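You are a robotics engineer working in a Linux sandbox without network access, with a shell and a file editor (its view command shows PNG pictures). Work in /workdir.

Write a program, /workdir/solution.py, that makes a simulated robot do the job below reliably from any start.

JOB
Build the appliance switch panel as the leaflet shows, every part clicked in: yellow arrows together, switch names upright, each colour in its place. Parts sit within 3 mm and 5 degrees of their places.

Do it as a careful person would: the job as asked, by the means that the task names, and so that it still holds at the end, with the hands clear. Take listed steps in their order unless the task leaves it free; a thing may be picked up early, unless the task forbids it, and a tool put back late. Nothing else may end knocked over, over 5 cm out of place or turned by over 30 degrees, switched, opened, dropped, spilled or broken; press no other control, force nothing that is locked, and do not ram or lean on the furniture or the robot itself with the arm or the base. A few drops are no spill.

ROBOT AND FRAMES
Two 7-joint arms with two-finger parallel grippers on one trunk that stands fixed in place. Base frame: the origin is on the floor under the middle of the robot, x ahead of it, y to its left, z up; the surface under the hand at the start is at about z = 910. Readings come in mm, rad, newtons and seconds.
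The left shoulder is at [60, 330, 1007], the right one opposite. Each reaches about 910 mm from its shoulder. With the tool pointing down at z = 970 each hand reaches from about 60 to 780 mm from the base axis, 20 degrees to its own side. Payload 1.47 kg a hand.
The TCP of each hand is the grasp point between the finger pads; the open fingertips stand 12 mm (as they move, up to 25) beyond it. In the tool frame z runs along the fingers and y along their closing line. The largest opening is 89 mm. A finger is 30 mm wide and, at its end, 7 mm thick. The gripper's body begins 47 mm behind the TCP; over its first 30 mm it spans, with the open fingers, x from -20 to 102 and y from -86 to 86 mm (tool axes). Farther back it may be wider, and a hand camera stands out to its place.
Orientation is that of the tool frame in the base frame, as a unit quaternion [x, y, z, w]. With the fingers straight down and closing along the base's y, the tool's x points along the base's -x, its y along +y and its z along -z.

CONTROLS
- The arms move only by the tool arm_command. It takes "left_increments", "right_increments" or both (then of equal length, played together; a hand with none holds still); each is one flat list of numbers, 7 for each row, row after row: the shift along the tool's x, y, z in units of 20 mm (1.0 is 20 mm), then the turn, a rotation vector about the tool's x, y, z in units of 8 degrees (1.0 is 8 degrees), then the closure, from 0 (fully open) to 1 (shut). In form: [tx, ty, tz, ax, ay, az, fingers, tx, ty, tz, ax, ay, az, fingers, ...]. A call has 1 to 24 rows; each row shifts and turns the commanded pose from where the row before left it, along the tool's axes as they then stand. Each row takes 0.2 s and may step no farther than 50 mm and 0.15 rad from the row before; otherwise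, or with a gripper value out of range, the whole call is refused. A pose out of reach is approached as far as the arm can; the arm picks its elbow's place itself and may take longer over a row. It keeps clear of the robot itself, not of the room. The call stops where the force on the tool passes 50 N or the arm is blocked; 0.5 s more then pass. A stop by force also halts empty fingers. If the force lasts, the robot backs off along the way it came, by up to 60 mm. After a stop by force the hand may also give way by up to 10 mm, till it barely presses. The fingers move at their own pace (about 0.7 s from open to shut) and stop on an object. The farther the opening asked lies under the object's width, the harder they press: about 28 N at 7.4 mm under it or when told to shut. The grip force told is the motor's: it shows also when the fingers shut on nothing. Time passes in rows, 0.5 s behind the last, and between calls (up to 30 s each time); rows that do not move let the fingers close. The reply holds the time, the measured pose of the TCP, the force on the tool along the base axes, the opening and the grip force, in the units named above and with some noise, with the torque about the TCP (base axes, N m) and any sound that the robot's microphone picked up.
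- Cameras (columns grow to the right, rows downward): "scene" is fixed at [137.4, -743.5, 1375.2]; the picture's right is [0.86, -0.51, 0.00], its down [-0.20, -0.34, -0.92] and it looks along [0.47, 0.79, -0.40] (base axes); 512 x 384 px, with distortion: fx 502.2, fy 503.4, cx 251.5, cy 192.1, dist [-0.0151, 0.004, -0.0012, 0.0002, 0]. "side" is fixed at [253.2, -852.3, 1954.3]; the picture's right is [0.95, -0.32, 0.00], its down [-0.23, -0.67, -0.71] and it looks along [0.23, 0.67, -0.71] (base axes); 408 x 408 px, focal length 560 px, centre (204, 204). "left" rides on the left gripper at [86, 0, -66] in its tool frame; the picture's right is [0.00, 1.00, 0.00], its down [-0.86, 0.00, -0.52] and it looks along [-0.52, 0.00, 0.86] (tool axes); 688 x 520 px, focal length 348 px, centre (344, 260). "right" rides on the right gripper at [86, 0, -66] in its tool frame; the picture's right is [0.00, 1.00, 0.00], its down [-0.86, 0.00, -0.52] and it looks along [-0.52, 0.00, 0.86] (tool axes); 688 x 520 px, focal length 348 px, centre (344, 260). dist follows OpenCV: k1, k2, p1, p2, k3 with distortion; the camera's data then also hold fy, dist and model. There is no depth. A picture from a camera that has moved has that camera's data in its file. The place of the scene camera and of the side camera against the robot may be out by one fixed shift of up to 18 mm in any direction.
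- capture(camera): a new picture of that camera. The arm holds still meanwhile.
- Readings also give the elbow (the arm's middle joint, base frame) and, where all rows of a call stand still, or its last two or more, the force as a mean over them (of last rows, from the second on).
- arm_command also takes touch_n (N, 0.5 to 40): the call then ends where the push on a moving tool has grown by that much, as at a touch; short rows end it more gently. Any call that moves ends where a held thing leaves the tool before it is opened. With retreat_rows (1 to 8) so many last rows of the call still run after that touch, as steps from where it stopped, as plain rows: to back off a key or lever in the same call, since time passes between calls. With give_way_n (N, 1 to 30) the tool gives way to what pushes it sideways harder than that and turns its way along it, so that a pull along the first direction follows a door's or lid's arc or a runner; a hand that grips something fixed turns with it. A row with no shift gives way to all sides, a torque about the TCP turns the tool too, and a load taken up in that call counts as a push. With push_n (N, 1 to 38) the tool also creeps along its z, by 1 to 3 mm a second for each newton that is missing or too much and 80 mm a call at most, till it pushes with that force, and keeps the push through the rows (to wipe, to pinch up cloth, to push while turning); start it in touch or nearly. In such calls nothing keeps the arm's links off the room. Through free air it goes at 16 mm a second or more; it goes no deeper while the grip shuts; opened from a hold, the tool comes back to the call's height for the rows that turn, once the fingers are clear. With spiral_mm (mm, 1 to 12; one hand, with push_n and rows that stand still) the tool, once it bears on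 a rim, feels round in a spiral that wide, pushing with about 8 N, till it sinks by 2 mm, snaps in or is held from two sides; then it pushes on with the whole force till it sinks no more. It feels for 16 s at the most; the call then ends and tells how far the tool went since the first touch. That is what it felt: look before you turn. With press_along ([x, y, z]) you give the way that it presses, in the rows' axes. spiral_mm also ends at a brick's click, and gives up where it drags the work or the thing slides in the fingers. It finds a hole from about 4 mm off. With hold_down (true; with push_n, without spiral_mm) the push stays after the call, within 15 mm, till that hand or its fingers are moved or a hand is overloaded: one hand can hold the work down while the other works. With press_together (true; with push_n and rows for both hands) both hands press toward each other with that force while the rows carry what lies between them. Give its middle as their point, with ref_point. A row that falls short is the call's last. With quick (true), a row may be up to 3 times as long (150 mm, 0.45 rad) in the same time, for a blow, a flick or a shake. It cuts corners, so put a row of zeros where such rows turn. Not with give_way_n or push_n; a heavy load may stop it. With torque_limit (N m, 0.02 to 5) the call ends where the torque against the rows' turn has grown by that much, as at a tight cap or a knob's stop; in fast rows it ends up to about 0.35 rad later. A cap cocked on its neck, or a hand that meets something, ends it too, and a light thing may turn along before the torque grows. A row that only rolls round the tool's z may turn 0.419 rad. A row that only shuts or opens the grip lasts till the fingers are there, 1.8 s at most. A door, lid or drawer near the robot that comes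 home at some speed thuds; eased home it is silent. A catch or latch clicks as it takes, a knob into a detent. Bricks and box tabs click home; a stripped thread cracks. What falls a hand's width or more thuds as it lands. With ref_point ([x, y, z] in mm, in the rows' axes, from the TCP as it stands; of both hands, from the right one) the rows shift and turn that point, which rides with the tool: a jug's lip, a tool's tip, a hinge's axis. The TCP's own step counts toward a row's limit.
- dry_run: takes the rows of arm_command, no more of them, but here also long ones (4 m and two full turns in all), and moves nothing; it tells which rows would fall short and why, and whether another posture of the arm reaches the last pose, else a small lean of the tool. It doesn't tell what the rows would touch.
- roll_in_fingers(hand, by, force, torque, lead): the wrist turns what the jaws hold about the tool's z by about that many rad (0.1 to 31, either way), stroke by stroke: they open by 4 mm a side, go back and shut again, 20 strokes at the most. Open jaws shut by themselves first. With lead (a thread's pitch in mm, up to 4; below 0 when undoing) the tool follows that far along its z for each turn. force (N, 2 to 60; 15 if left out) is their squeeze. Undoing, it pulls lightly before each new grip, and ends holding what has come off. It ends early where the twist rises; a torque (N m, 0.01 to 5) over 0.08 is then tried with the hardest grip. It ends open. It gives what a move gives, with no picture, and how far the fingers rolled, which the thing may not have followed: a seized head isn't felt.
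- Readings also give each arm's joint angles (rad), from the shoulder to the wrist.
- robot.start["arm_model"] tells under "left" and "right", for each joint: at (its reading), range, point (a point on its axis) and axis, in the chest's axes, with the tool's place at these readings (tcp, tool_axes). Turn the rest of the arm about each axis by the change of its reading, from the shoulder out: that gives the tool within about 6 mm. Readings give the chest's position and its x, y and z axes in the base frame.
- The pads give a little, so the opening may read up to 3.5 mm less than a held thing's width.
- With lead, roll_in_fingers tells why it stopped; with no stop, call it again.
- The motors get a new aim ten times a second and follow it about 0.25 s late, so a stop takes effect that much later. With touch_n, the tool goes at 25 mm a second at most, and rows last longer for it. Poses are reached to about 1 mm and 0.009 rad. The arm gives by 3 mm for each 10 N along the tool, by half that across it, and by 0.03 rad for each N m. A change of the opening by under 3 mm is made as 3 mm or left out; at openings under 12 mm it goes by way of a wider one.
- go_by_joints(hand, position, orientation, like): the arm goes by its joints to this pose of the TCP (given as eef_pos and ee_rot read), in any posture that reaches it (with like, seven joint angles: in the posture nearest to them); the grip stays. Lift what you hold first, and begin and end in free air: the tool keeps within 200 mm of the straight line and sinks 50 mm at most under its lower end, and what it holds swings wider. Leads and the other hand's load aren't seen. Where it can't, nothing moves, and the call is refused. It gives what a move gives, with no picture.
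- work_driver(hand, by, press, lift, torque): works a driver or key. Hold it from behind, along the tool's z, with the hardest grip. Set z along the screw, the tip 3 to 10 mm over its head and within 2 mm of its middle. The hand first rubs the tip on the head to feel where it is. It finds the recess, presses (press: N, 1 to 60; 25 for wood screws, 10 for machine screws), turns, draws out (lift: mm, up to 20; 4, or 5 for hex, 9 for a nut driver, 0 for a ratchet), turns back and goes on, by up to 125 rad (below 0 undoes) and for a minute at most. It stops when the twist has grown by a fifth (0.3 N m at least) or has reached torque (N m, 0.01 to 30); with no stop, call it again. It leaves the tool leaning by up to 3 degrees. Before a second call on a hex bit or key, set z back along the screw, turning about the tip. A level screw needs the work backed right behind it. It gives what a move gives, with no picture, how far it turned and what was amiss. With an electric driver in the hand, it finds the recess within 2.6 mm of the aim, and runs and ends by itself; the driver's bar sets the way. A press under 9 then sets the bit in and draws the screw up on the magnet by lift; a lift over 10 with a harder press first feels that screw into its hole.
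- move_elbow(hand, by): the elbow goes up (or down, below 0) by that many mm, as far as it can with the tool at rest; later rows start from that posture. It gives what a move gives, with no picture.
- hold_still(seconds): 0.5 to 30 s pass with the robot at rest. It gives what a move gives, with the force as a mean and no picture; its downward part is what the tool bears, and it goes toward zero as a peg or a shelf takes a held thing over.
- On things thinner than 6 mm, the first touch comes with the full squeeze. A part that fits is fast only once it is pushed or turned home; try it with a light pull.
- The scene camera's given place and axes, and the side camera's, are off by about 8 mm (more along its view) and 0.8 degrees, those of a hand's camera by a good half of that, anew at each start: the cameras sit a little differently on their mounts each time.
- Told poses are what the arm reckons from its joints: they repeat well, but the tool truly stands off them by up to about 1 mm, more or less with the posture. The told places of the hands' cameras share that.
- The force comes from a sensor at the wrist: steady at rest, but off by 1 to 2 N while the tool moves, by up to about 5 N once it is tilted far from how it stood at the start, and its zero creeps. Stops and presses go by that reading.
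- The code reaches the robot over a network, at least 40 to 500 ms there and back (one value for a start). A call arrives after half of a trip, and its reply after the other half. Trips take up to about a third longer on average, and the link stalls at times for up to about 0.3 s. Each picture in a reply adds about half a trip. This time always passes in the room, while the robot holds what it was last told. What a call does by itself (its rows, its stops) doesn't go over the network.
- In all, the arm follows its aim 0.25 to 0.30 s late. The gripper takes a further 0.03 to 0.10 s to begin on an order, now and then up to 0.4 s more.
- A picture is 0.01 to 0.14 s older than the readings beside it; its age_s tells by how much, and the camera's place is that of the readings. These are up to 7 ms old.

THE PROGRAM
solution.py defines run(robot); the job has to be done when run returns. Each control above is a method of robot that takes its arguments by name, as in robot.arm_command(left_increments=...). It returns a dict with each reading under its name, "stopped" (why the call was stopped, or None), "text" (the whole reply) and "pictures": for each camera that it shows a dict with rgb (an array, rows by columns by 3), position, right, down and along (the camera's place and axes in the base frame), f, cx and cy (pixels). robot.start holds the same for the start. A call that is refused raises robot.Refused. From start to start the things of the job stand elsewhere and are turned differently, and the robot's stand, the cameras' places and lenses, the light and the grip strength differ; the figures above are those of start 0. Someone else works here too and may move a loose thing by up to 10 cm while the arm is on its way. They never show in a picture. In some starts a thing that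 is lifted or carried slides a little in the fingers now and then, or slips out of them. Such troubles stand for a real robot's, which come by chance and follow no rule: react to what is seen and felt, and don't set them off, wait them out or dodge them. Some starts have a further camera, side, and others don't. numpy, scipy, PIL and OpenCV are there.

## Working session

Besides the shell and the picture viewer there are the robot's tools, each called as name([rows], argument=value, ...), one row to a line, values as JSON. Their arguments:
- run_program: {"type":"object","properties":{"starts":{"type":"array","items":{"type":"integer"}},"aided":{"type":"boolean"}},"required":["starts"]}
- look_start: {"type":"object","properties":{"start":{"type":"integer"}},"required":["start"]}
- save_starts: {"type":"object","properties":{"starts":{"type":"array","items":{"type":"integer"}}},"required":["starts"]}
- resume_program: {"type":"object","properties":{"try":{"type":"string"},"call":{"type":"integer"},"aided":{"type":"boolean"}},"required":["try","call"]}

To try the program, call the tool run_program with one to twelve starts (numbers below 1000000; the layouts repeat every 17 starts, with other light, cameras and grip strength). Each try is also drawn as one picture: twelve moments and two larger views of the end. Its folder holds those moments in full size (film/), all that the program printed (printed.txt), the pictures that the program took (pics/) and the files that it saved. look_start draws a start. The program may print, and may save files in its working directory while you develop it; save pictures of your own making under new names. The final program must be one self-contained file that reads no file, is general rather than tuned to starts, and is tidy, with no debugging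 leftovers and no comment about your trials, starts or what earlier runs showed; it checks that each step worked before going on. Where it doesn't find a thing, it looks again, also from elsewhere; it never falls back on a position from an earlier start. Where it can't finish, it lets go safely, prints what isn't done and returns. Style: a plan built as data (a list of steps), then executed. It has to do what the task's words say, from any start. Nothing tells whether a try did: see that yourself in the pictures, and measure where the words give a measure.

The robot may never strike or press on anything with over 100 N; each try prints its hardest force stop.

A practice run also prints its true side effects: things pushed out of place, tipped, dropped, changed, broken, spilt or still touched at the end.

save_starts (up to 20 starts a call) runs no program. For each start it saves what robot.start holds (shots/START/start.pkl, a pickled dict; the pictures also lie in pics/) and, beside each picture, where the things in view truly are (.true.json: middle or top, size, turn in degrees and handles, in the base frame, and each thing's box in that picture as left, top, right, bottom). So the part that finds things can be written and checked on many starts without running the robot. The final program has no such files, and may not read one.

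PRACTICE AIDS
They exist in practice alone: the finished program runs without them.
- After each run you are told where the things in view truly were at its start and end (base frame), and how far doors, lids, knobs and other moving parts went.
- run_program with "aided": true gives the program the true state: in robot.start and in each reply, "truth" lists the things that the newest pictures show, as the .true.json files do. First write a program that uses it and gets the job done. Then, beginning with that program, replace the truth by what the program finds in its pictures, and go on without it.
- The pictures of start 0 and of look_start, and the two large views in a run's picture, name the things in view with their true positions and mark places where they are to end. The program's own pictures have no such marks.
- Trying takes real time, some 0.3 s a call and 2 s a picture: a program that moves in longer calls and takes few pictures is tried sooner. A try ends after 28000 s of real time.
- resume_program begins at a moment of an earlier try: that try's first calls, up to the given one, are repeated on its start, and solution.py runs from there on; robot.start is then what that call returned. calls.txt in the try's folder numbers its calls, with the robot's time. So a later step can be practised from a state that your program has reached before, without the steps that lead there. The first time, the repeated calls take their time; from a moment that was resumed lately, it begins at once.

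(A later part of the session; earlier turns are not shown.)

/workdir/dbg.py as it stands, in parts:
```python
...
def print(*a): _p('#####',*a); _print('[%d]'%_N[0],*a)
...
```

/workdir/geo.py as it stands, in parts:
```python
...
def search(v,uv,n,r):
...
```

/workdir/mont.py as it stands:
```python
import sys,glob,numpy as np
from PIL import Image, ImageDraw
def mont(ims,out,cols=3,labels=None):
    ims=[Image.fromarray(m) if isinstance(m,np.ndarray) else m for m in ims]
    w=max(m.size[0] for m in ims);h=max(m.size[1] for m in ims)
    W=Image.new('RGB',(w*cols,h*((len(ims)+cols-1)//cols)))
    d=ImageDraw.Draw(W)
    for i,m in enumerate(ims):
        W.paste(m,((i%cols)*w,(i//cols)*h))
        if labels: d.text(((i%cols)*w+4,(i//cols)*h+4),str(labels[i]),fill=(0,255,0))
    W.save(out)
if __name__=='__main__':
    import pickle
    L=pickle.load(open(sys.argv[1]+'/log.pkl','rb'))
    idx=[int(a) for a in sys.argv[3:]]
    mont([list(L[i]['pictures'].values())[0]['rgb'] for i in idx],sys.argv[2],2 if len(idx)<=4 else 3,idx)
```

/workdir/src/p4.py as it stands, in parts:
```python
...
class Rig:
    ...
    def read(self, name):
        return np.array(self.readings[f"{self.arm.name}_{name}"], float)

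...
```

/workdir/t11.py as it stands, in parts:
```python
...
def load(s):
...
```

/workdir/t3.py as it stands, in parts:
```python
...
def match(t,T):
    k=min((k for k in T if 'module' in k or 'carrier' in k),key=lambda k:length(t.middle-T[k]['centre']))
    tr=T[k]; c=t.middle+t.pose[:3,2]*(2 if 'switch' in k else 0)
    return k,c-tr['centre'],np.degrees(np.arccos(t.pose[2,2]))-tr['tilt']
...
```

```bash
cd /workdir && grep -v PIC runs/028_start56/dbg.txt | awk '/c55[5-9] /{f=1} f{print} /c60[5-9] /{exit}' | cut -c1-200; echo; echo =======; grep -v PIC runs/028_start57/dbg.txt | awk '/c42[0-9] /{f=1} f{print} /c46[0-9] /{exit}' | cut -c1-200
```

```text
1564     c555 r arm 3  [ 506.   -93.6 1059.1] F [-0.6  0.  -0.3] o 45.2   
1564 press fuse module fuse module
1564 ##### The fuse module is clicked in.
1564 inspect 
1566     c556 r go_   [ 604.5 -178.2 1057.2] F [-0.8  0.1  0.1] o 45.2   dq 0.02
1569     c557 r go_   [ 692.  -301.8 1041.4] F [-0.9  0.   0.1] o 45.5   dq 0.01
1570     c558 r go_   [ 692.5 -301.8  991.6] F [-0.7  0.   0. ] o 45.5   dq 0.01
1572     c559 r arm 2  [ 692.4 -301.7  991.3] F [-0.7  0.   0.3] o 88.8   
1575     c561 r go_   [ 652.4 -304.  1052. ] F [-0.6  0.  -0.1] o 88.8   dq 0.02
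1577     c562 r go_   [ 664.6 -298.2 1014.9] F [-0.8 -0.2  0.2] o 88.8   dq 0.04
1580     c563 r go_   [ 669.7 -271.7  999.5] F [-0.4 -0.3  0. ] o 88.8   dq 0.04
1581   -> fuse module True  [ 698.3 -255.1  930.8] z [0.59, -0.81, -0.0] agr [100.   98.7] TRUE fuse module d[ 0.3  0.9 -0.2] tilt 90/90 yaw 84.4/127.0
1581 next_move fuse module fuse module
1582   MOVE fuse module lying right cost 0.8 w 38/52  tilt -15 -> -15 [329.2 171.9 922.2]
1582 pick fuse module
1587     c565 r arm 2  [ 669.5 -271.6 1000. ] F [-0.6 -0.3  0.1] o 52.1   
1590     c566 r go_   [ 683.6 -259.3 1000.8] F [-0.8  0.   0.2] o 52.1   dq 0.01
1593     c567 r go_   [ 696.1 -259.7  996.8] F [-0.3 -0.6  0.1] o 52.1   dq 0.01
1596     c568 r go_   [ 706.3 -265.9  998.8] F [-0.7 -0.3  0. ] o 52.1   dq 0.01
1596   align pick [-0.1 -0.1  0.1  0.   0.2  0.2] agr 0.97 TRUE fuse module d[ 0.2  0.7 -0.1] tilt 90/90 yaw 120.3/127.0
1598     c570 r arm 2  [ 706.3 -265.2  988.8] F [-0.4 -0.1  0.1] o 52.1   
1601     c571 r arm 15 {'touch_n': 6} [ 706.2 -265.8  953.1] F [-0.6 -0.4  0.2] o 52.1   
1603     c572 r arm 2  [ 706.  -265.8  953.2] F [-0.5 -0.2  0.3] o 38.0   
1606     c573 r arm 4  [ 705.5 -266.   997.9] F [-0.7 -0.3 -0.3] o 38.0   
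1606 set_down fuse module
1610     c574 r go_   [ 666.1 -270.  1056.5] F [-0.7 -0.5 -0.1] o 38.0   dq 0.02
1613     c575 r go_   [ 323.   168.7 1098.9] F [-0.7  0.1  0.1] o 38.0   dq 0.06
1617     c576 r go_   [324.6 168.8 990.3] F [-0.6 -0.1 -0.1] o 38.0   dq 0.01
1618   hold [-0.5  0.1 -0.6  0.   0.2  0.1] agr 0.96 TRUE fuse module d[-1.4 -0.3  0.2] tilt 90/89 yaw -154.9/-149.0
1622     c578 r arm 3  [325.2 167.3 955.7] F [-0.2  0.2 -0.1] o 38.0   
1626     c579 r arm 8 {'touch_n': 2.5} [324.5 169.2 944.4] F [-0.5 -0.3  0.3] o 38.0 right hand): the force on the tool changed by as much as was asked; the   
1628     c580 r arm 2  [325.3 168.5 944.5] F [-0.6 -0.2 -0.1] o 52.1   
1630     c581 r arm 4  [324.5 168.3 989.4] F [-0.6 -0.3 -0.1] o 52.1   
1631 inspect fuse module
1634     c583 r go_   [327.  171.9 996.2] F [-0.4 -0.4 -0.3] o 52.1   dq 0.00
1636     c584 r arm 2  [326.9 172.3 996.6] F [-0.4 -0.3 -0.3] o 88.8   
1638   -> fuse module True  [314.9 161.1 922. ] z [0.76, 0.65, -0.01] agr [92.9 95.5] TRUE fuse module d[-0.1  0.1 -0. ] tilt 90/90 yaw 160.1/-140.0
1638 next_move fuse module fuse module
1643   MOVE fuse module up left cost 0.8 w 38/52  tilt 53 -> -38 [315. 160. 947.]
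1643 pick fuse module
1654     c586 r go_   [ 485.5 -240.7 1157.2] F [-0.4 -0.2 -0.2] o 88.8   dq 0.10
1657     c587 r go_   [ 279.  -479.6 1230.2] F [-0.5 -0.1  0.2] o 88.8   dq 0.04
1659     c588 l arm 2  [ 279.9  479.8 1229.7] F [ 0.2 -0.4 -0.1] o 52.1   
1661     c589 l go_   [ 344.4  414.2 1153.8] F [ 0.  -0.1 -0.2] o 52.1   dq 0.02
1663     c590 l go_   [ 371.9  296.1 1068.1] F [ 0.2 -0.3  0. ] o 52.1   dq 0.02
1665     c591 l go_   [329.8 173.2 987.5] F [ 0.2 -0.4 -0.6] o 52.1   dq 0.05
1666   align pick [-0.  -0.  -0.  -0.1  0.  -0.1] agr 0.95 TRUE fuse module d[-0.1  0.1 -0. ] tilt 90/90 yaw 172.2/-140.0
1668     c593 l arm 2  [331.  174.8 976.5] F [ 0.  -0.3 -0.4] o 52.1   
1669     c594 l arm 1  [330.9 174.7 977.9] F [-0.1 -0.2  0. ] o 52.1   
1673     c595 l arm 15 {'touch_n': 6} [330.4 174.2 941.5] F [ 0.5 -0.3 -0.3] o 52.1   
1674     c596 l arm 1  [330.2 174.2 941.6] F [ 0.2 -0.4 -0.4] o 52.1   
1678     c597 l arm 2  [330.2 174.2 941.6] F [ 0.2 -0.4 -0.3] o 38.0   
1682     c598 l arm 4  [330.1 174.2 986.5] F [-0.1 -0.4 -0.7] o 38.0   
1682 set_down fuse module
1687     c599 l go_   [ 291.9  171.1 1011.8] F [ 0.   0.1 -0.5] o 38.0   dq 0.05
1690     c600 l go_   [ 303.7  157.2 1060.7] F [-1.9 -1.8  0.6] o 0.0 ): the held thing left the tool; the commanded pose is now the measured  ['heard: thud'] dq 0.28
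1690 ##### Setback: the part slipped out of the fingers.
1690 let_go
1691     c601 l arm 3  [ 303.7  159.6 1100. ] F [-0.1 -0.2 -0.5] o 0.0   
1694     c602 l arm 2  [ 303.8  159.7 1099.8] F [-0.1 -0.2 -0.5] o 88.8   
1696     c603 l go_   [ 352.5  113.7 1097.3] F [ 0.  -0.2 -0.2] o 88.8   dq 0.11
1698     c604 l go_   [ 410.7   78.9 1109.6] F [ 0.2 -0.2 -0.2] o 88.8   dq 0.07
1702     c606 l go_   [ 411.   328.8 1110. ] F [ 0.  -0.3 -0.1] o 88.8   dq 0.00

=======
 840     c420 l go_   [342.6 197.1 982.7] F [-0.4 -1.   0.4] o 53.0   dq 0.06
 841     c421 l arm 2  [342.6 197.2 982.7] F [-0.3 -0.8  0.5] o 88.7   
 843   -> black switch True  [314.8 159.3 923.4] z [-0.5, 0.87, -0.02] agr [98.5 89.4] TRUE black switch module d[ 0.8 -0.   1.3] tilt 91/90 yaw 92.6/-60.0
 843 next_move black switch black switch
 845   MOVE black switch up right cost 1.1 w 38/52  tilt -31 -> 60 [315. 160. 947.]
 845 pick black switch
 849     c423 l go_   [ 375.3  310.8 1067.9] F [-0.3 -0.6  0. ] o 88.7   dq 0.01
 851     c424 l go_   [ 347.2  416.6 1152.4] F [-0.2 -0.2 -0.4] o 88.7   dq 0.00
 853     c425 l go_   [ 279.7  479.7 1229.7] F [ 0.2  0.5 -0.8] o 88.7   dq 0.05
 854     c426 r arm 2  [ 280.4 -480.  1229.9] F [-0.4  0.3  0.7] o 52.0   
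 857     c427 r go_   [ 472.2 -157.  1222.8] F [-0.7  0.4  0.2] o 52.0   dq 0.07
 858     c428 r go_   [ 444.    14.4 1115.5] F [-0.4  0.4  0.5] o 52.0   dq 0.01
 860     c429 r go_   [305.3 175.6 990.3] F [-0.9  0.4  0.5] o 52.0   dq 0.01
 861   align pick [-0.1 -0.2 -0.4 -0.1 -0.4  0.2] agr 1.00 TRUE black switch module d[ 0.7 -0.1  0.9] tilt 91/90 yaw 109.8/-60.0
 862     c431 r arm 2  [305.6 176.  979.6] F [-1.   0.   0.8] o 52.0   
 866     c432 r arm 14 {'touch_n': 6} [305.  176.5 944.7] F [-0.6  0.3  0.8] o 52.0   
 868     c433 r arm 2  [305.  176.5 944.8] F [-0.8  0.3  0.8] o 38.1   
 870     c434 r arm 4  [305. 176. 990.] F [-0.8  0.4  0.3] o 38.1   
 870 set_down black switch
 873     c435 r go_   [ 205.7  205.8 1007.2] F [-0.6  0.3  0.3] o 38.1   dq 0.06
 877     c436 r go_   [ 319.   137.9 1042.1] F [-0.9  0.5  0.6] o 38.1   dq 0.07
 879     c437 r go_   [319.2 138.5 992.2] F [-0.2  0.5  0.4] o 38.1   dq 0.08
 880   hold [ 0.3 -0.3  0.1  0.1  1.1  0.3] agr 1.00 TRUE black switch module d[-0.3 -0.2  0.6] tilt 1/2 yaw -79.9/-80.0
 883     c439 r arm 3  [319.8 137.6 959.9] F [-0.6  0.4  0.3] o 38.1   
 887     c440 r arm 9 {'touch_n': 2.5} [319.6 137.9 947.6] F [-0.7  0.2  0.9] o 38.1 right hand): the force on the tool changed by as much as was asked; the   
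 889     c441 r arm 2  [319.4 137.9 947.6] F [-1.   0.4  0.3] o 52.0   
 891     c442 r arm 4  [318.5 138.2 992.5] F [-0.8  0.4  0.3] o 52.0   
 892 inspect black switch
 893     c444 r go_   [ 318.4  137.9 1042.9] F [-1.   0.1  0.4] o 52.0   dq 0.06
 896     c445 r go_   [ 221.1  205.1 1021.1] F [-0.5  0.3  0.8] o 52.0   dq 0.04
 898     c446 r go_   [302.8 181.8 999.7] F [-0.6  0.2  0. ] o 52.0   dq 0.01
 899     c447 r arm 2  [302.7 181.8 999.8] F [-1.   0.1  0.3] o 88.7   
 901   -> black switch True  [315.1 160.  928. ] z [-0.01, 0.0, 1.0] agr [100.   95.8] TRUE black switch module d[ 0.1 -0.  -0. ] tilt 0/0 yaw -80.3/-80.0
 901 next_move black switch black switch
 901   MOVE black switch HOME right cost 0.0 w 38/50  tilt -0 -> 0 [ 514.8   32.7 1015.7]
 901 pick black switch
 903     c449 r arm 2  [302.7 181.8 999.8] F [-0.9  0.1  0.3] o 50.0   
 905     c450 r go_   [ 315.9  155.4 1006.3] F [-0.5  0.4  0.5] o 50.0   dq 0.01
 906   align pick [ 0.1  0.  -0.1 -0.1 -0.  -0. ] agr 1.00 TRUE black switch module d[ 0.2  0.  -0.1] tilt 0/0 yaw -80.4/-80.0
 907     c452 r arm 1  [315.9 155.6 996.5] F [-0.3  0.5  0.5] o 50.0   
 910     c453 r arm 15 {'touch_n': 6} [315.9 155.6 961.9] F [-0.9  0.3  0.7] o 50.0   
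 911     c454 r arm 2  [315.9 155.6 962.1] F [-1.   0.3  0.8] o 38.1   
 913     c455 r arm 4  [ 315.5  155.3 1007.3] F [-0.7  0.4  0. ] o 38.1   
 913 insert black switch black switch
 916     c456 r go_   [ 430.8   76.  1097.2] F [ 1.3 -0.3  2.6] o 0.0 d): the held thing left the tool; the commanded pose is now the measured  dq 0.47
 916 ##### Setback: the part slipped out of the fingers.
 916 let_go
 918     c457 r arm 3  [ 428.5   77.7 1133. ] F [-0.9  0.4  0.4] o 0.0  ['heard: thud'] 
 919     c458 r arm 2  [ 428.3   77.6 1133.2] F [-1.   0.2  0.6] o 88.7   
 921     c459 r go_   [ 394.4 -123.2 1110.2] F [-0.9  0.3  0.7] o 88.7   dq 0.06
 926     c461 r go_   [ 394.4 -372.7 1110.2] F [-0.8  0.1  0.5] o 88.7   dq 0.01
```

```bash
cd /workdir && ls runs/028_start52 | head -5; ls runs/028_start52/ov_*pick* | sed -n 9,14p; grep -n 'PIC' runs/028_start52/dbg.txt | awk '/c40[0-9] /'; python3 - <<'E'
import glob
from PIL import Image
from mont import mont
d='runs/028_start52/'
fs=sorted(glob.glob(d+'ov_*pick*')); 
a=fs[-7:-5]
print(a)
mont([Image.open(f) for f in a]+[Image.open(glob.glob('runs/028_start56/film/*')[0]).resize((688,520))][:0],'v/m.png',2)
E
for s in 59 60 56 57; do echo == $s; grep -B3 -A3 'held thing left' runs/028_start$s/dbg.txt | cut -c1-170; done; cat shots/5/pics/*side.true.json | head -c 1500; ls runs/028_start56/film
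```

```text
calls.txt
dbg.txt
film
film.png
ov_005_survey.jpg
runs/028_start52/ov_056_pick.jpg
runs/028_start52/ov_060_pick.jpg
runs/028_start52/ov_064_pick.jpg
runs/028_start52/ov_068_pick.jpg
runs/028_start52/ov_072_pick.jpg
runs/028_start52/ov_103_pick.jpg
529:1029     c400 PIC 71
541:1056     c408 PIC 72
['runs/028_start52/ov_072_pick.jpg', 'runs/028_start52/ov_103_pick.jpg']
== 59
 238     c117 l go_   [ 327.3 -149.5  989.5] F [-0.1  0.3 -0.1] o 38.0   dq 0.01
 238     c118 PIC 31
 238   hold [ 0.2 -0.2  0.3 -0.1  0.3 -0. ] agr 0.93 TRUE red switch module d[ 0.5  0.1 -0.3] tilt 90/90 yaw 52.8/119.0
 240     c119 l arm 3  [ 327.6 -150.1  960.7] F [-0.4  0.3  1.3] o 0.0 left hand): the held thing left the tool; the commanded pose is now the   
 240 ##### Setback: the part slipped out of the fingers.
 240 let_go
 241     c120 l arm 3  [ 327.4 -149.9 1001.5] F [-0.1  0.3  0. ] o 0.0   
--
 803     c386 r arm 2  [317.  156.7 995.8] F [-0.1 -0.4  0.3] o 50.0   
 807     c387 r arm 14 {'touch_n': 6} [317.5 157.2 961. ] F [-0.2  0.  -0.1] o 50.0   
 809     c388 r arm 2  [317.4 157.2 961.2] F [-0.2 -0.4  0. ] o 38.0   
 811     c389 r arm 4  [ 317.6  156.5 1006.3] F [-0.2  0.  -0.3] o 0.0 right hand): the held thing left the tool; the commanded pose is now the  
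 811 ##### Setback: the part slipped out of the fingers.
 811 let_go
 812     c390 r arm 3  [ 317.1  156.5 1045.9] F [-0.2 -0.3 -0.3] o 0.0   
--
1218     c554 PIC 126
1219   hold [-0.4 -0.1  5.8 -0.   2.2 -0. ] agr 1.00 TRUE fuse module d[-0.4  0.4  0.1] tilt 2/0 yaw -69.7/110.0
1219   panel [ 0.2 -0.3 -0.1 -0.1 -0.1  0.1] agr 0.97 TRUE back box block d[0.3 0.4 0.5] tilt 0/0 yaw -69.7/-70.0
1222     c555 r arm 2  [ 577.5  -69.3 1086.2] F [-0.6 -0.1  0.1] o 0.0 right hand): the held thing left the tool; the commanded pose is now the  
1222 ##### The fuse module left the fingers over its seat.
1223     c556 r arm 3  [ 578.   -70.1 1115.8] F [-0.4 -0.5 -0.1] o 0.0   
1223 press fuse module fuse module
--
1270     c570 r arm 5 {'push_n': 38} [ 572.7  -67.1 1039.6] F [-4.  -2.8 37.3] o 21.2   
1273     c571 r arm 5 {'push_n': 38} [ 573.1  -66.9 1038.4] F [ 0.   0.  31.8] o 29.2   
1277     c572 r arm 5  [ 572.4  -67.  1039.4] F [-3.9 -1.9 40.4] o 21.2   
1281     c573 r arm 5 {'push_n': 1} [ 571.7  -67.7 1040.2] F [-0.2 -0.4  0.9] o 22.4 right hand): the held thing left the tool; the commanded pose is now the  
1283     c574 r arm 3  [ 571.9  -68.1 1074.9] F [-0.5 -0.4 -0.1] o 22.4   
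1283 inspect fuse module
1285     c575 r go_   [ 576.1  -97.6 1085.2] F [-1.9 -0.2  0.9] o 22.4   dq 0.01
--
1560     c701 r arm 4  [ 333.9 -151.9  987.7] F [-2.1 -0.7 -0.9] o 38.0   
1560 set_down fuse module
1561     c702 r go_   [ 335.2 -152.2 1038.1] F [-1.7 -0.5 -1.1] o 38.0   dq 0.01
1565     c703 r go_   [ 313.2  -32.2 1010.7] F [-1.7 -0.8 -0.4] o 0.0 d): the held thing left the tool; the commanded pose is now the measured  dq 0.04
1565 ##### Setback: the part slipped out of the fingers.
1565 let_go
1566     c704 r arm 3  [ 312.3  -31.9 1050.2] F [-1.8 -0.8 -0.6] o 0.0   
--
2042     c929 PIC 215
2042   hold [-0.1 -0.1  0.4 -0.2  1.1  0.2] agr 0.82 TRUE brown fuse carrier d[ 0.8 -0.1 -1.2] tilt 91/92 yaw 120.3/-90.0
2045     c930 r arm 3  [315.5 159.3 954.1] F [-0.7 -0.7  0.5] o 25.6   
2045     c931 r arm 9 {'touch_n': 2.5} [315.5 159.3 954.2] F [-0.5 -0.6  0.5] o 0.0 right hand): the held thing left the tool; the commanded pose is now the  
2045 ##### Setback: the part slipped out of the fingers.
2045 let_go
2047     c932 r arm 3  [315.3 159.4 994.4] F [-0.7 -0.5  0.2] o 0.0   
== 60
1296     c554 r arm 2  [320.  161.5 962.2] F [0.1 0.3 0.3] o 38.1   
1298     c555 r arm 4  [ 319.4  161.  1006.9] F [ 0.3  0.  -0.6] o 38.1   
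1298 insert fuse module fuse module
1302     c556 r go_   [ 360.7  136.2 1031.9] F [ 1.5 -0.9  0. ] o 0.0 d): the held thing left the tool; the commanded pose is now the measured  dq 0.99
1302 ##### Setback: the part slipped out of the fingers.
1302 let_go
1303     c557 r arm 3  [ 358.5  137.1 1071. ] F [ 0.   0.4 -0.4] o 0.0   
--
1579     c686 l arm 15 {'touch_n': 6} [324.  300.2 942.1] F [ 0.7  0.8 -0.1] o 51.8   
1580     c687 l arm 1  [324.1 300.3 942.3] F [ 0.7  0.9 -0.1] o 51.8   
1583     c688 l arm 2  [324.1 300.2 942.3] F [0.7 0.9 0. ] o 38.1   
1586     c689 l arm 4  [324.2 300.3 988. ] F [0.8 0.8 0.2] o 0.0 left hand): the held thing left the tool; the commanded pose is now the   
1586 ##### Setback: the part slipped out of the fingers.
1586 let_go
1587     c690 l arm 3  [ 324.1  300.5 1028.9] F [ 0.9  0.5 -0.2] o 0.0   
== 56
1682     c598 l arm 4  [330.1 174.2 986.5] F [-0.1 -0.4 -0.7] o 38.0   
1682 set_down fuse module
1687     c599 l go_   [ 291.9  171.1 1011.8] F [ 0.   0.1 -0.5] o 38.0   dq 0.05
1690     c600 l go_   [ 303.7  157.2 1060.7] F [-1.9 -1.8  0.6] o 0.0 ): the held thing left the tool; the commanded pose is now the measured  ['heard: thud'] dq 0.28
1690 ##### Setback: the part slipped out of the fingers.
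1690 let_go
1691     c601 l arm 3  [ 303.7  159.6 1100. ] F [-0.1 -0.2 -0.5] o 0.0   
== 57
 911     c454 r arm 2  [315.9 155.6 962.1] F [-1.   0.3  0.8] o 38.1   
 913     c455 r arm 4  [ 315.5  155.3 1007.3] F [-0.7  0.4  0. ] o 38.1   
 913 insert black switch black switch
 916     c456 r go_   [ 430.8   76.  1097.2] F [ 1.3 -0.3  2.6] o 0.0 d): the held thing left the tool; the commanded pose is now the measured  dq 0.47
 916 ##### Setback: the part slipped out of the fingers.
 916 let_go
 918     c457 r arm 3  [ 428.5   77.7 1133. ] F [-0.9  0.4  0.4] o 0.0  ['heard: thud'] 
{"time_s": 0.0, "things": [{"name": "back box block", "centre": [473.0, -68.0, 961.0], "size": [200.0, 190.0, 85.0], "yaw": 92.0, "tilt": 0, "foot_top_z": [919.0, 1004.0], "box": [138, 210, 235, 306]}, {"name": "grid frame", "centre": [556.0, 160.0, 935.0], "size": [138.0, 138.0, 5.0], "yaw": -90.0, "tilt": 0, "foot_top_z": [933.0, 938.0], "box": [170, 155, 230, 203]}, {"name": "red switch module", "centre": [618.0, 356.0, 922.0], "size": [25.0, 38.0, 41.0], "yaw": 167.0, "tilt": 90, "foot_top_z": [910.0, 935.0], "box": [199, 120, 213, 135]}, {"name": "blue switch module", "centre": [665.0, 53.0, 931.0], "size": [25.0, 38.0, 41.0], "yaw": -97.0, "tilt": 90, "foot_top_z": [919.0, 944.0], "box": [240, 195, 256, 212]}, {"name": "black switch module", "centre": [738.0, -141.0, 930.0], "size": [25.0, 38.0, 41.0], "yaw": 1.0, "tilt": 78, "foot_top_z": [909.0, 951.0], "box": [289, 252, 310, 275]}, {"name": "fuse module", "centre": [711.0, -70.0, 931.0], "size": [25.0, 38.0, 37.0], "yaw": 180.0, "tilt": 90, "foot_top_z": [919.0, 944.0], "box": [271, 230, 290, 249]}, {"name": "fuse module", "centre": [698.0, -256.0, 931.0], "size": [25.0, 38.0, 37.0], "yaw": 127.0, "tilt": 90, "foot_top_z": [919.0, 944.0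], "box": [289, 300, 313, 325]}, {"name": "fuse module", "centre": [748.0, -402.0, 927.0], "size": [25.0, 38.0, 37.0], "yaw": -4.0, "tilt": 88, "foot_top_z": [909.0, 945.0], "box": [336, 363, 361, 386]}, {"name": "face plate", "centre": [556.0, -265.0, 938.0], "size": [146.0, 146.0, 1000_0s.png
01_45s.png
02_91s.png
03_200s.png
04_310s.png
05_475s.png
06_750s.png
07_945s.png
08_1164s.png
09_1435s.png
10_1767s.png
11_2106s.png
```

View /workdir/v/m.png

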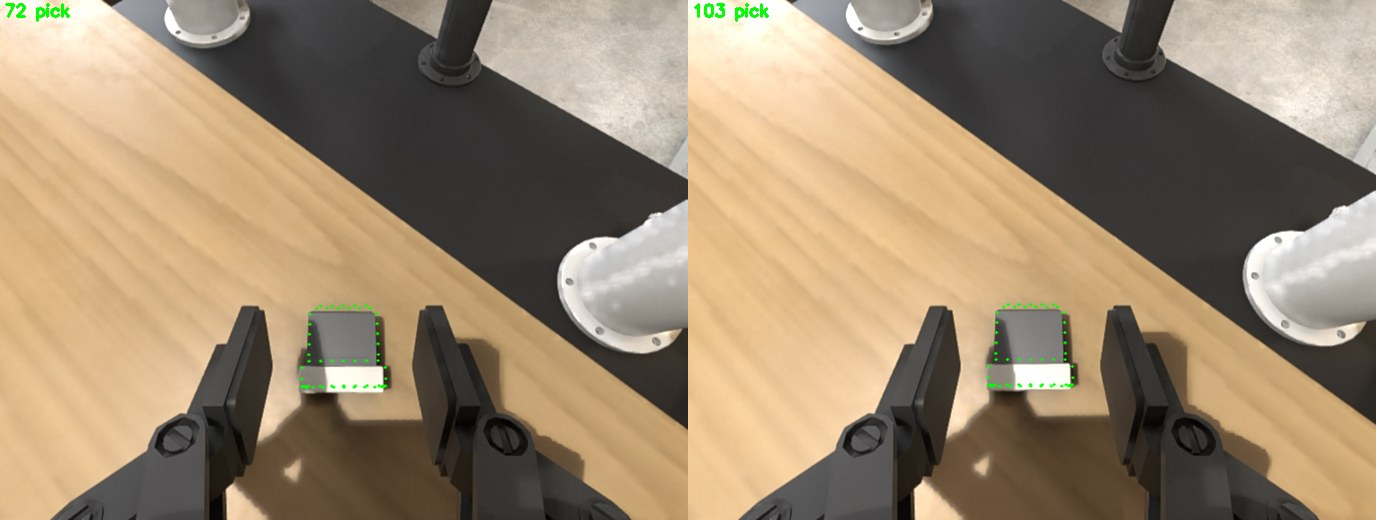

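View /workdir/runs/028_start56/film.png

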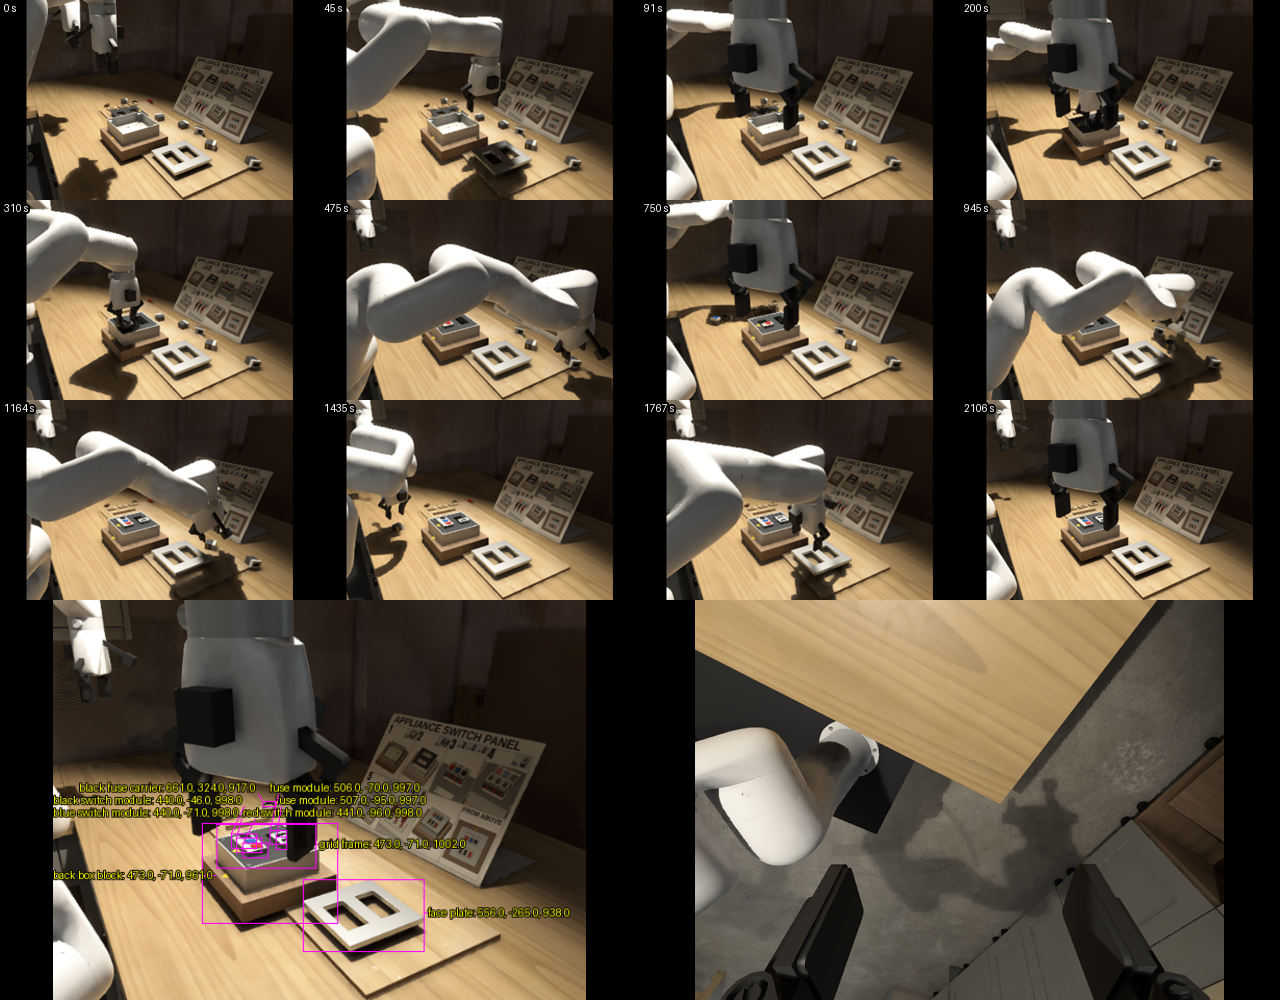

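```bash
cd /workdir && cat > t38.py <<'E'
import glob,pickle,re,os,numpy as np
np.set_printoptions(precision=0,suppress=True,linewidth=200)
for d in sorted(glob.glob('runs/0[12]*')):
    if not os.path.exists(d+'/dbg.txt'): continue
    L=open(d+'/dbg.txt').read().split('\n')
    try: pics=pickle.load(open(d+'/pics.pkl','rb'))[0]
    except Exception: pics=[]
    prev=None; act=''; mv=''
    for i,l in enumerate(L):
        m=re.match(r'\s*\d+ (pick|set_down|insert|press) (.*)',l)
        if m: act=m[1]+' '+m[2][:18]
        if 'MOVE' in l: mv=l[12:]
        m=re.search(r' c(\d+) . (...) .*?\[([^\]]*)\] F.* o (\S+)',l)
        if m:
            p=np.array(m[3].split(),float); c=int(m[1])
            if float(m[4])<3 and po>9 and i+2<len(L) and ('slipped' in L[i+1] or 'left the' in L[i+1]):
                key='carrier' if 'carrier' in act else 'module' if 'module' in act or 'switch' in act else act.split()[1]
                B=[x for q in pics if q['call']<c for x in q['truth'] if key in x['name']]
                A=[x for q in pics if c<q['call']<c+130 for x in q['truth'] if key in x['name']]
                new={(x['name'],tuple(np.round(np.array(x['centre'])/3)*3),x['tilt']) for x in A if all(np.linalg.norm(np.subtract(x['centre'],y['centre']))>4 for y in B)}
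                print(d[5:],c,act,m[2],prev,'->',p,'thud' if 'thud' in l+L[i+3] else '',[(n[:5],[int(k) for k in q],t) for n,q,t in new][:3])
            prev=p; po=float(m[4])
E
python3 t38.py; grep -c 'pick ' runs/028*/dbg.txt; for s in 52 56 57 59 60 61 62 63; do echo $s; grep '  hold \| felt' runs/028_start$s/dbg.txt | awk -F'[][]' '{split($2,a," "); d=sqrt(a[1]^2+a[3]^2); if(d>2.8) printf "%.0f ",d} END{print ""}'; done
```

```text
018_start8 83 insert grid frame grid fr arm [ 599.  -28. 1028.] -> [ 600.  -27. 1030.]  [('grid ', [600, -30, 1002], 0), ('grid ', [600, -30, 1026], 1)]
018_start8 410 set_down fuse module arm [325. 142. 995.] -> [327. 138. 962.]  [('fuse ', [297, 186, 927], 0), ('fuse ', [579, -63, 1050], 0)]
019_start35 175 pick blue switch arm [713. 103. 956.] -> [ 713.  103. 1001.]  [('blue ', [312, -159, 969], 91), ('blue ', [711, 90, 930], 90), ('blue ', [315, 159, 972], 4)]
026_start35 234 pick blue switch arm [321. 166. 964.] -> [ 321.  165. 1009.]  [('blue ', [636, -63, 999], 0), ('blue ', [636, -60, 1056], 0), ('blue ', [318, 156, 930], 0)]
026_start35 348 pick black switch arm [756.  39. 953.] -> [755.  39. 997.]  [('black', [795, -57, 921], 90)]
026_start49 323 set_down blue switch go_ [ 334.  167. 1078.] -> [334. 166. 988.]  [('blue ', [315, -42, 921], 90), ('blue ', [303, 165, 927], 83), ('blue ', [315, -42, 966], 89)]
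028_start56 600 set_down fuse module go_ [ 292.  171. 1012.] -> [ 304.  157. 1061.] thud [('fuse ', [-15, 186, 753], 90)]
028_start57 456 insert black switch black go_ [ 316.  155. 1007.] -> [ 431.   76. 1097.] thud [('black', [12, 90, 759], 174)]
028_start59 119 set_down red switch arm [ 327. -150.  990.] -> [ 328. -150.  961.]  [('red s', [315, -159, 975], 4), ('red s', [330, -141, 921], 90), ('red s', [315, -159, 930], 0)]
028_start59 389 pick fuse module arm [317. 157. 961.] -> [ 318.  156. 1006.]  [('fuse ', [567, -42, 996], 0), ('fuse ', [567, -42, 1053], 0), ('fuse ', [327, 159, 927], 0)]
028_start59 555 insert fuse module fuse m arm [ 577.  -69. 1087.] -> [ 578.  -69. 1086.]  [('fuse ', [306, -144, 927], 83)]
028_start59 703 set_down fuse module go_ [ 335. -152. 1038.] -> [ 313.  -32. 1011.]  [('fuse ', [210, -171, 921], 90), ('fuse ', [576, -66, 1053], 0)]
028_start59 931 set_down brown fuse carrier arm [316. 159. 954.] -> [316. 159. 954.]  [('brown', [312, 168, 918], 81), ('brown', [315, 162, 924], 0)]
028_start60 556 insert fuse module fuse m go_ [ 319.  161. 1007.] -> [ 361.  136. 1032.]  [('fuse ', [366, 189, 927], 83), ('fuse ', [312, 282, 966], 90), ('fuse ', [312, 282, 921], 90)]
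028_start60 689 pick fuse module arm [324. 300. 942.] -> [324. 300. 988.]  [('fuse ', [318, 285, 921], 90)]
runs/028_start52/dbg.txt:38
runs/028_start56/dbg.txt:30
runs/028_start57/dbg.txt:24
runs/028_start59/dbg.txt:50
runs/028_start60/dbg.txt:58
runs/028_start61/dbg.txt:46
runs/028_start62/dbg.txt:54
runs/028_start63/dbg.txt:52
52
6 
56
4 3 
57
3 
59
4 6 4 5 4 
60
3 4 5 3 
61
6 4 
62

63
```

```bash
cd /workdir && python3 - <<'E'
import glob,os
from PIL import Image
from mont import mont
fs=[glob.glob('shots/%d/pics/*side.png'%n) for n in range(17)]
print([n for n in range(17) if fs[n]])
fs=[glob.glob('shots/%d/pics/*right.png'%n)[0] for n in (0,1,5,6)]
mont([Image.open(f) for f in fs],'v/m.png',2)
E
sed -n 450,460p runs/028_start57/calls.txt | cut -c1-250
```

```text
[0, 1, 2, 3, 4, 5, 6, 7, 8, 9, 10, 11, 12, 13, 14, 15, 16]
450 697.5 s go_by_joints
451 697.6 s capture
452 698.5 s arm_command
453 702.1 s arm_command
454 703.4 s arm_command
455 704.8 s arm_command
456 706.5 s go_by_joints
457 707.8 s arm_command
458 709.4 s arm_command
459 711.3 s go_by_joints
460 711.4 s capture
```

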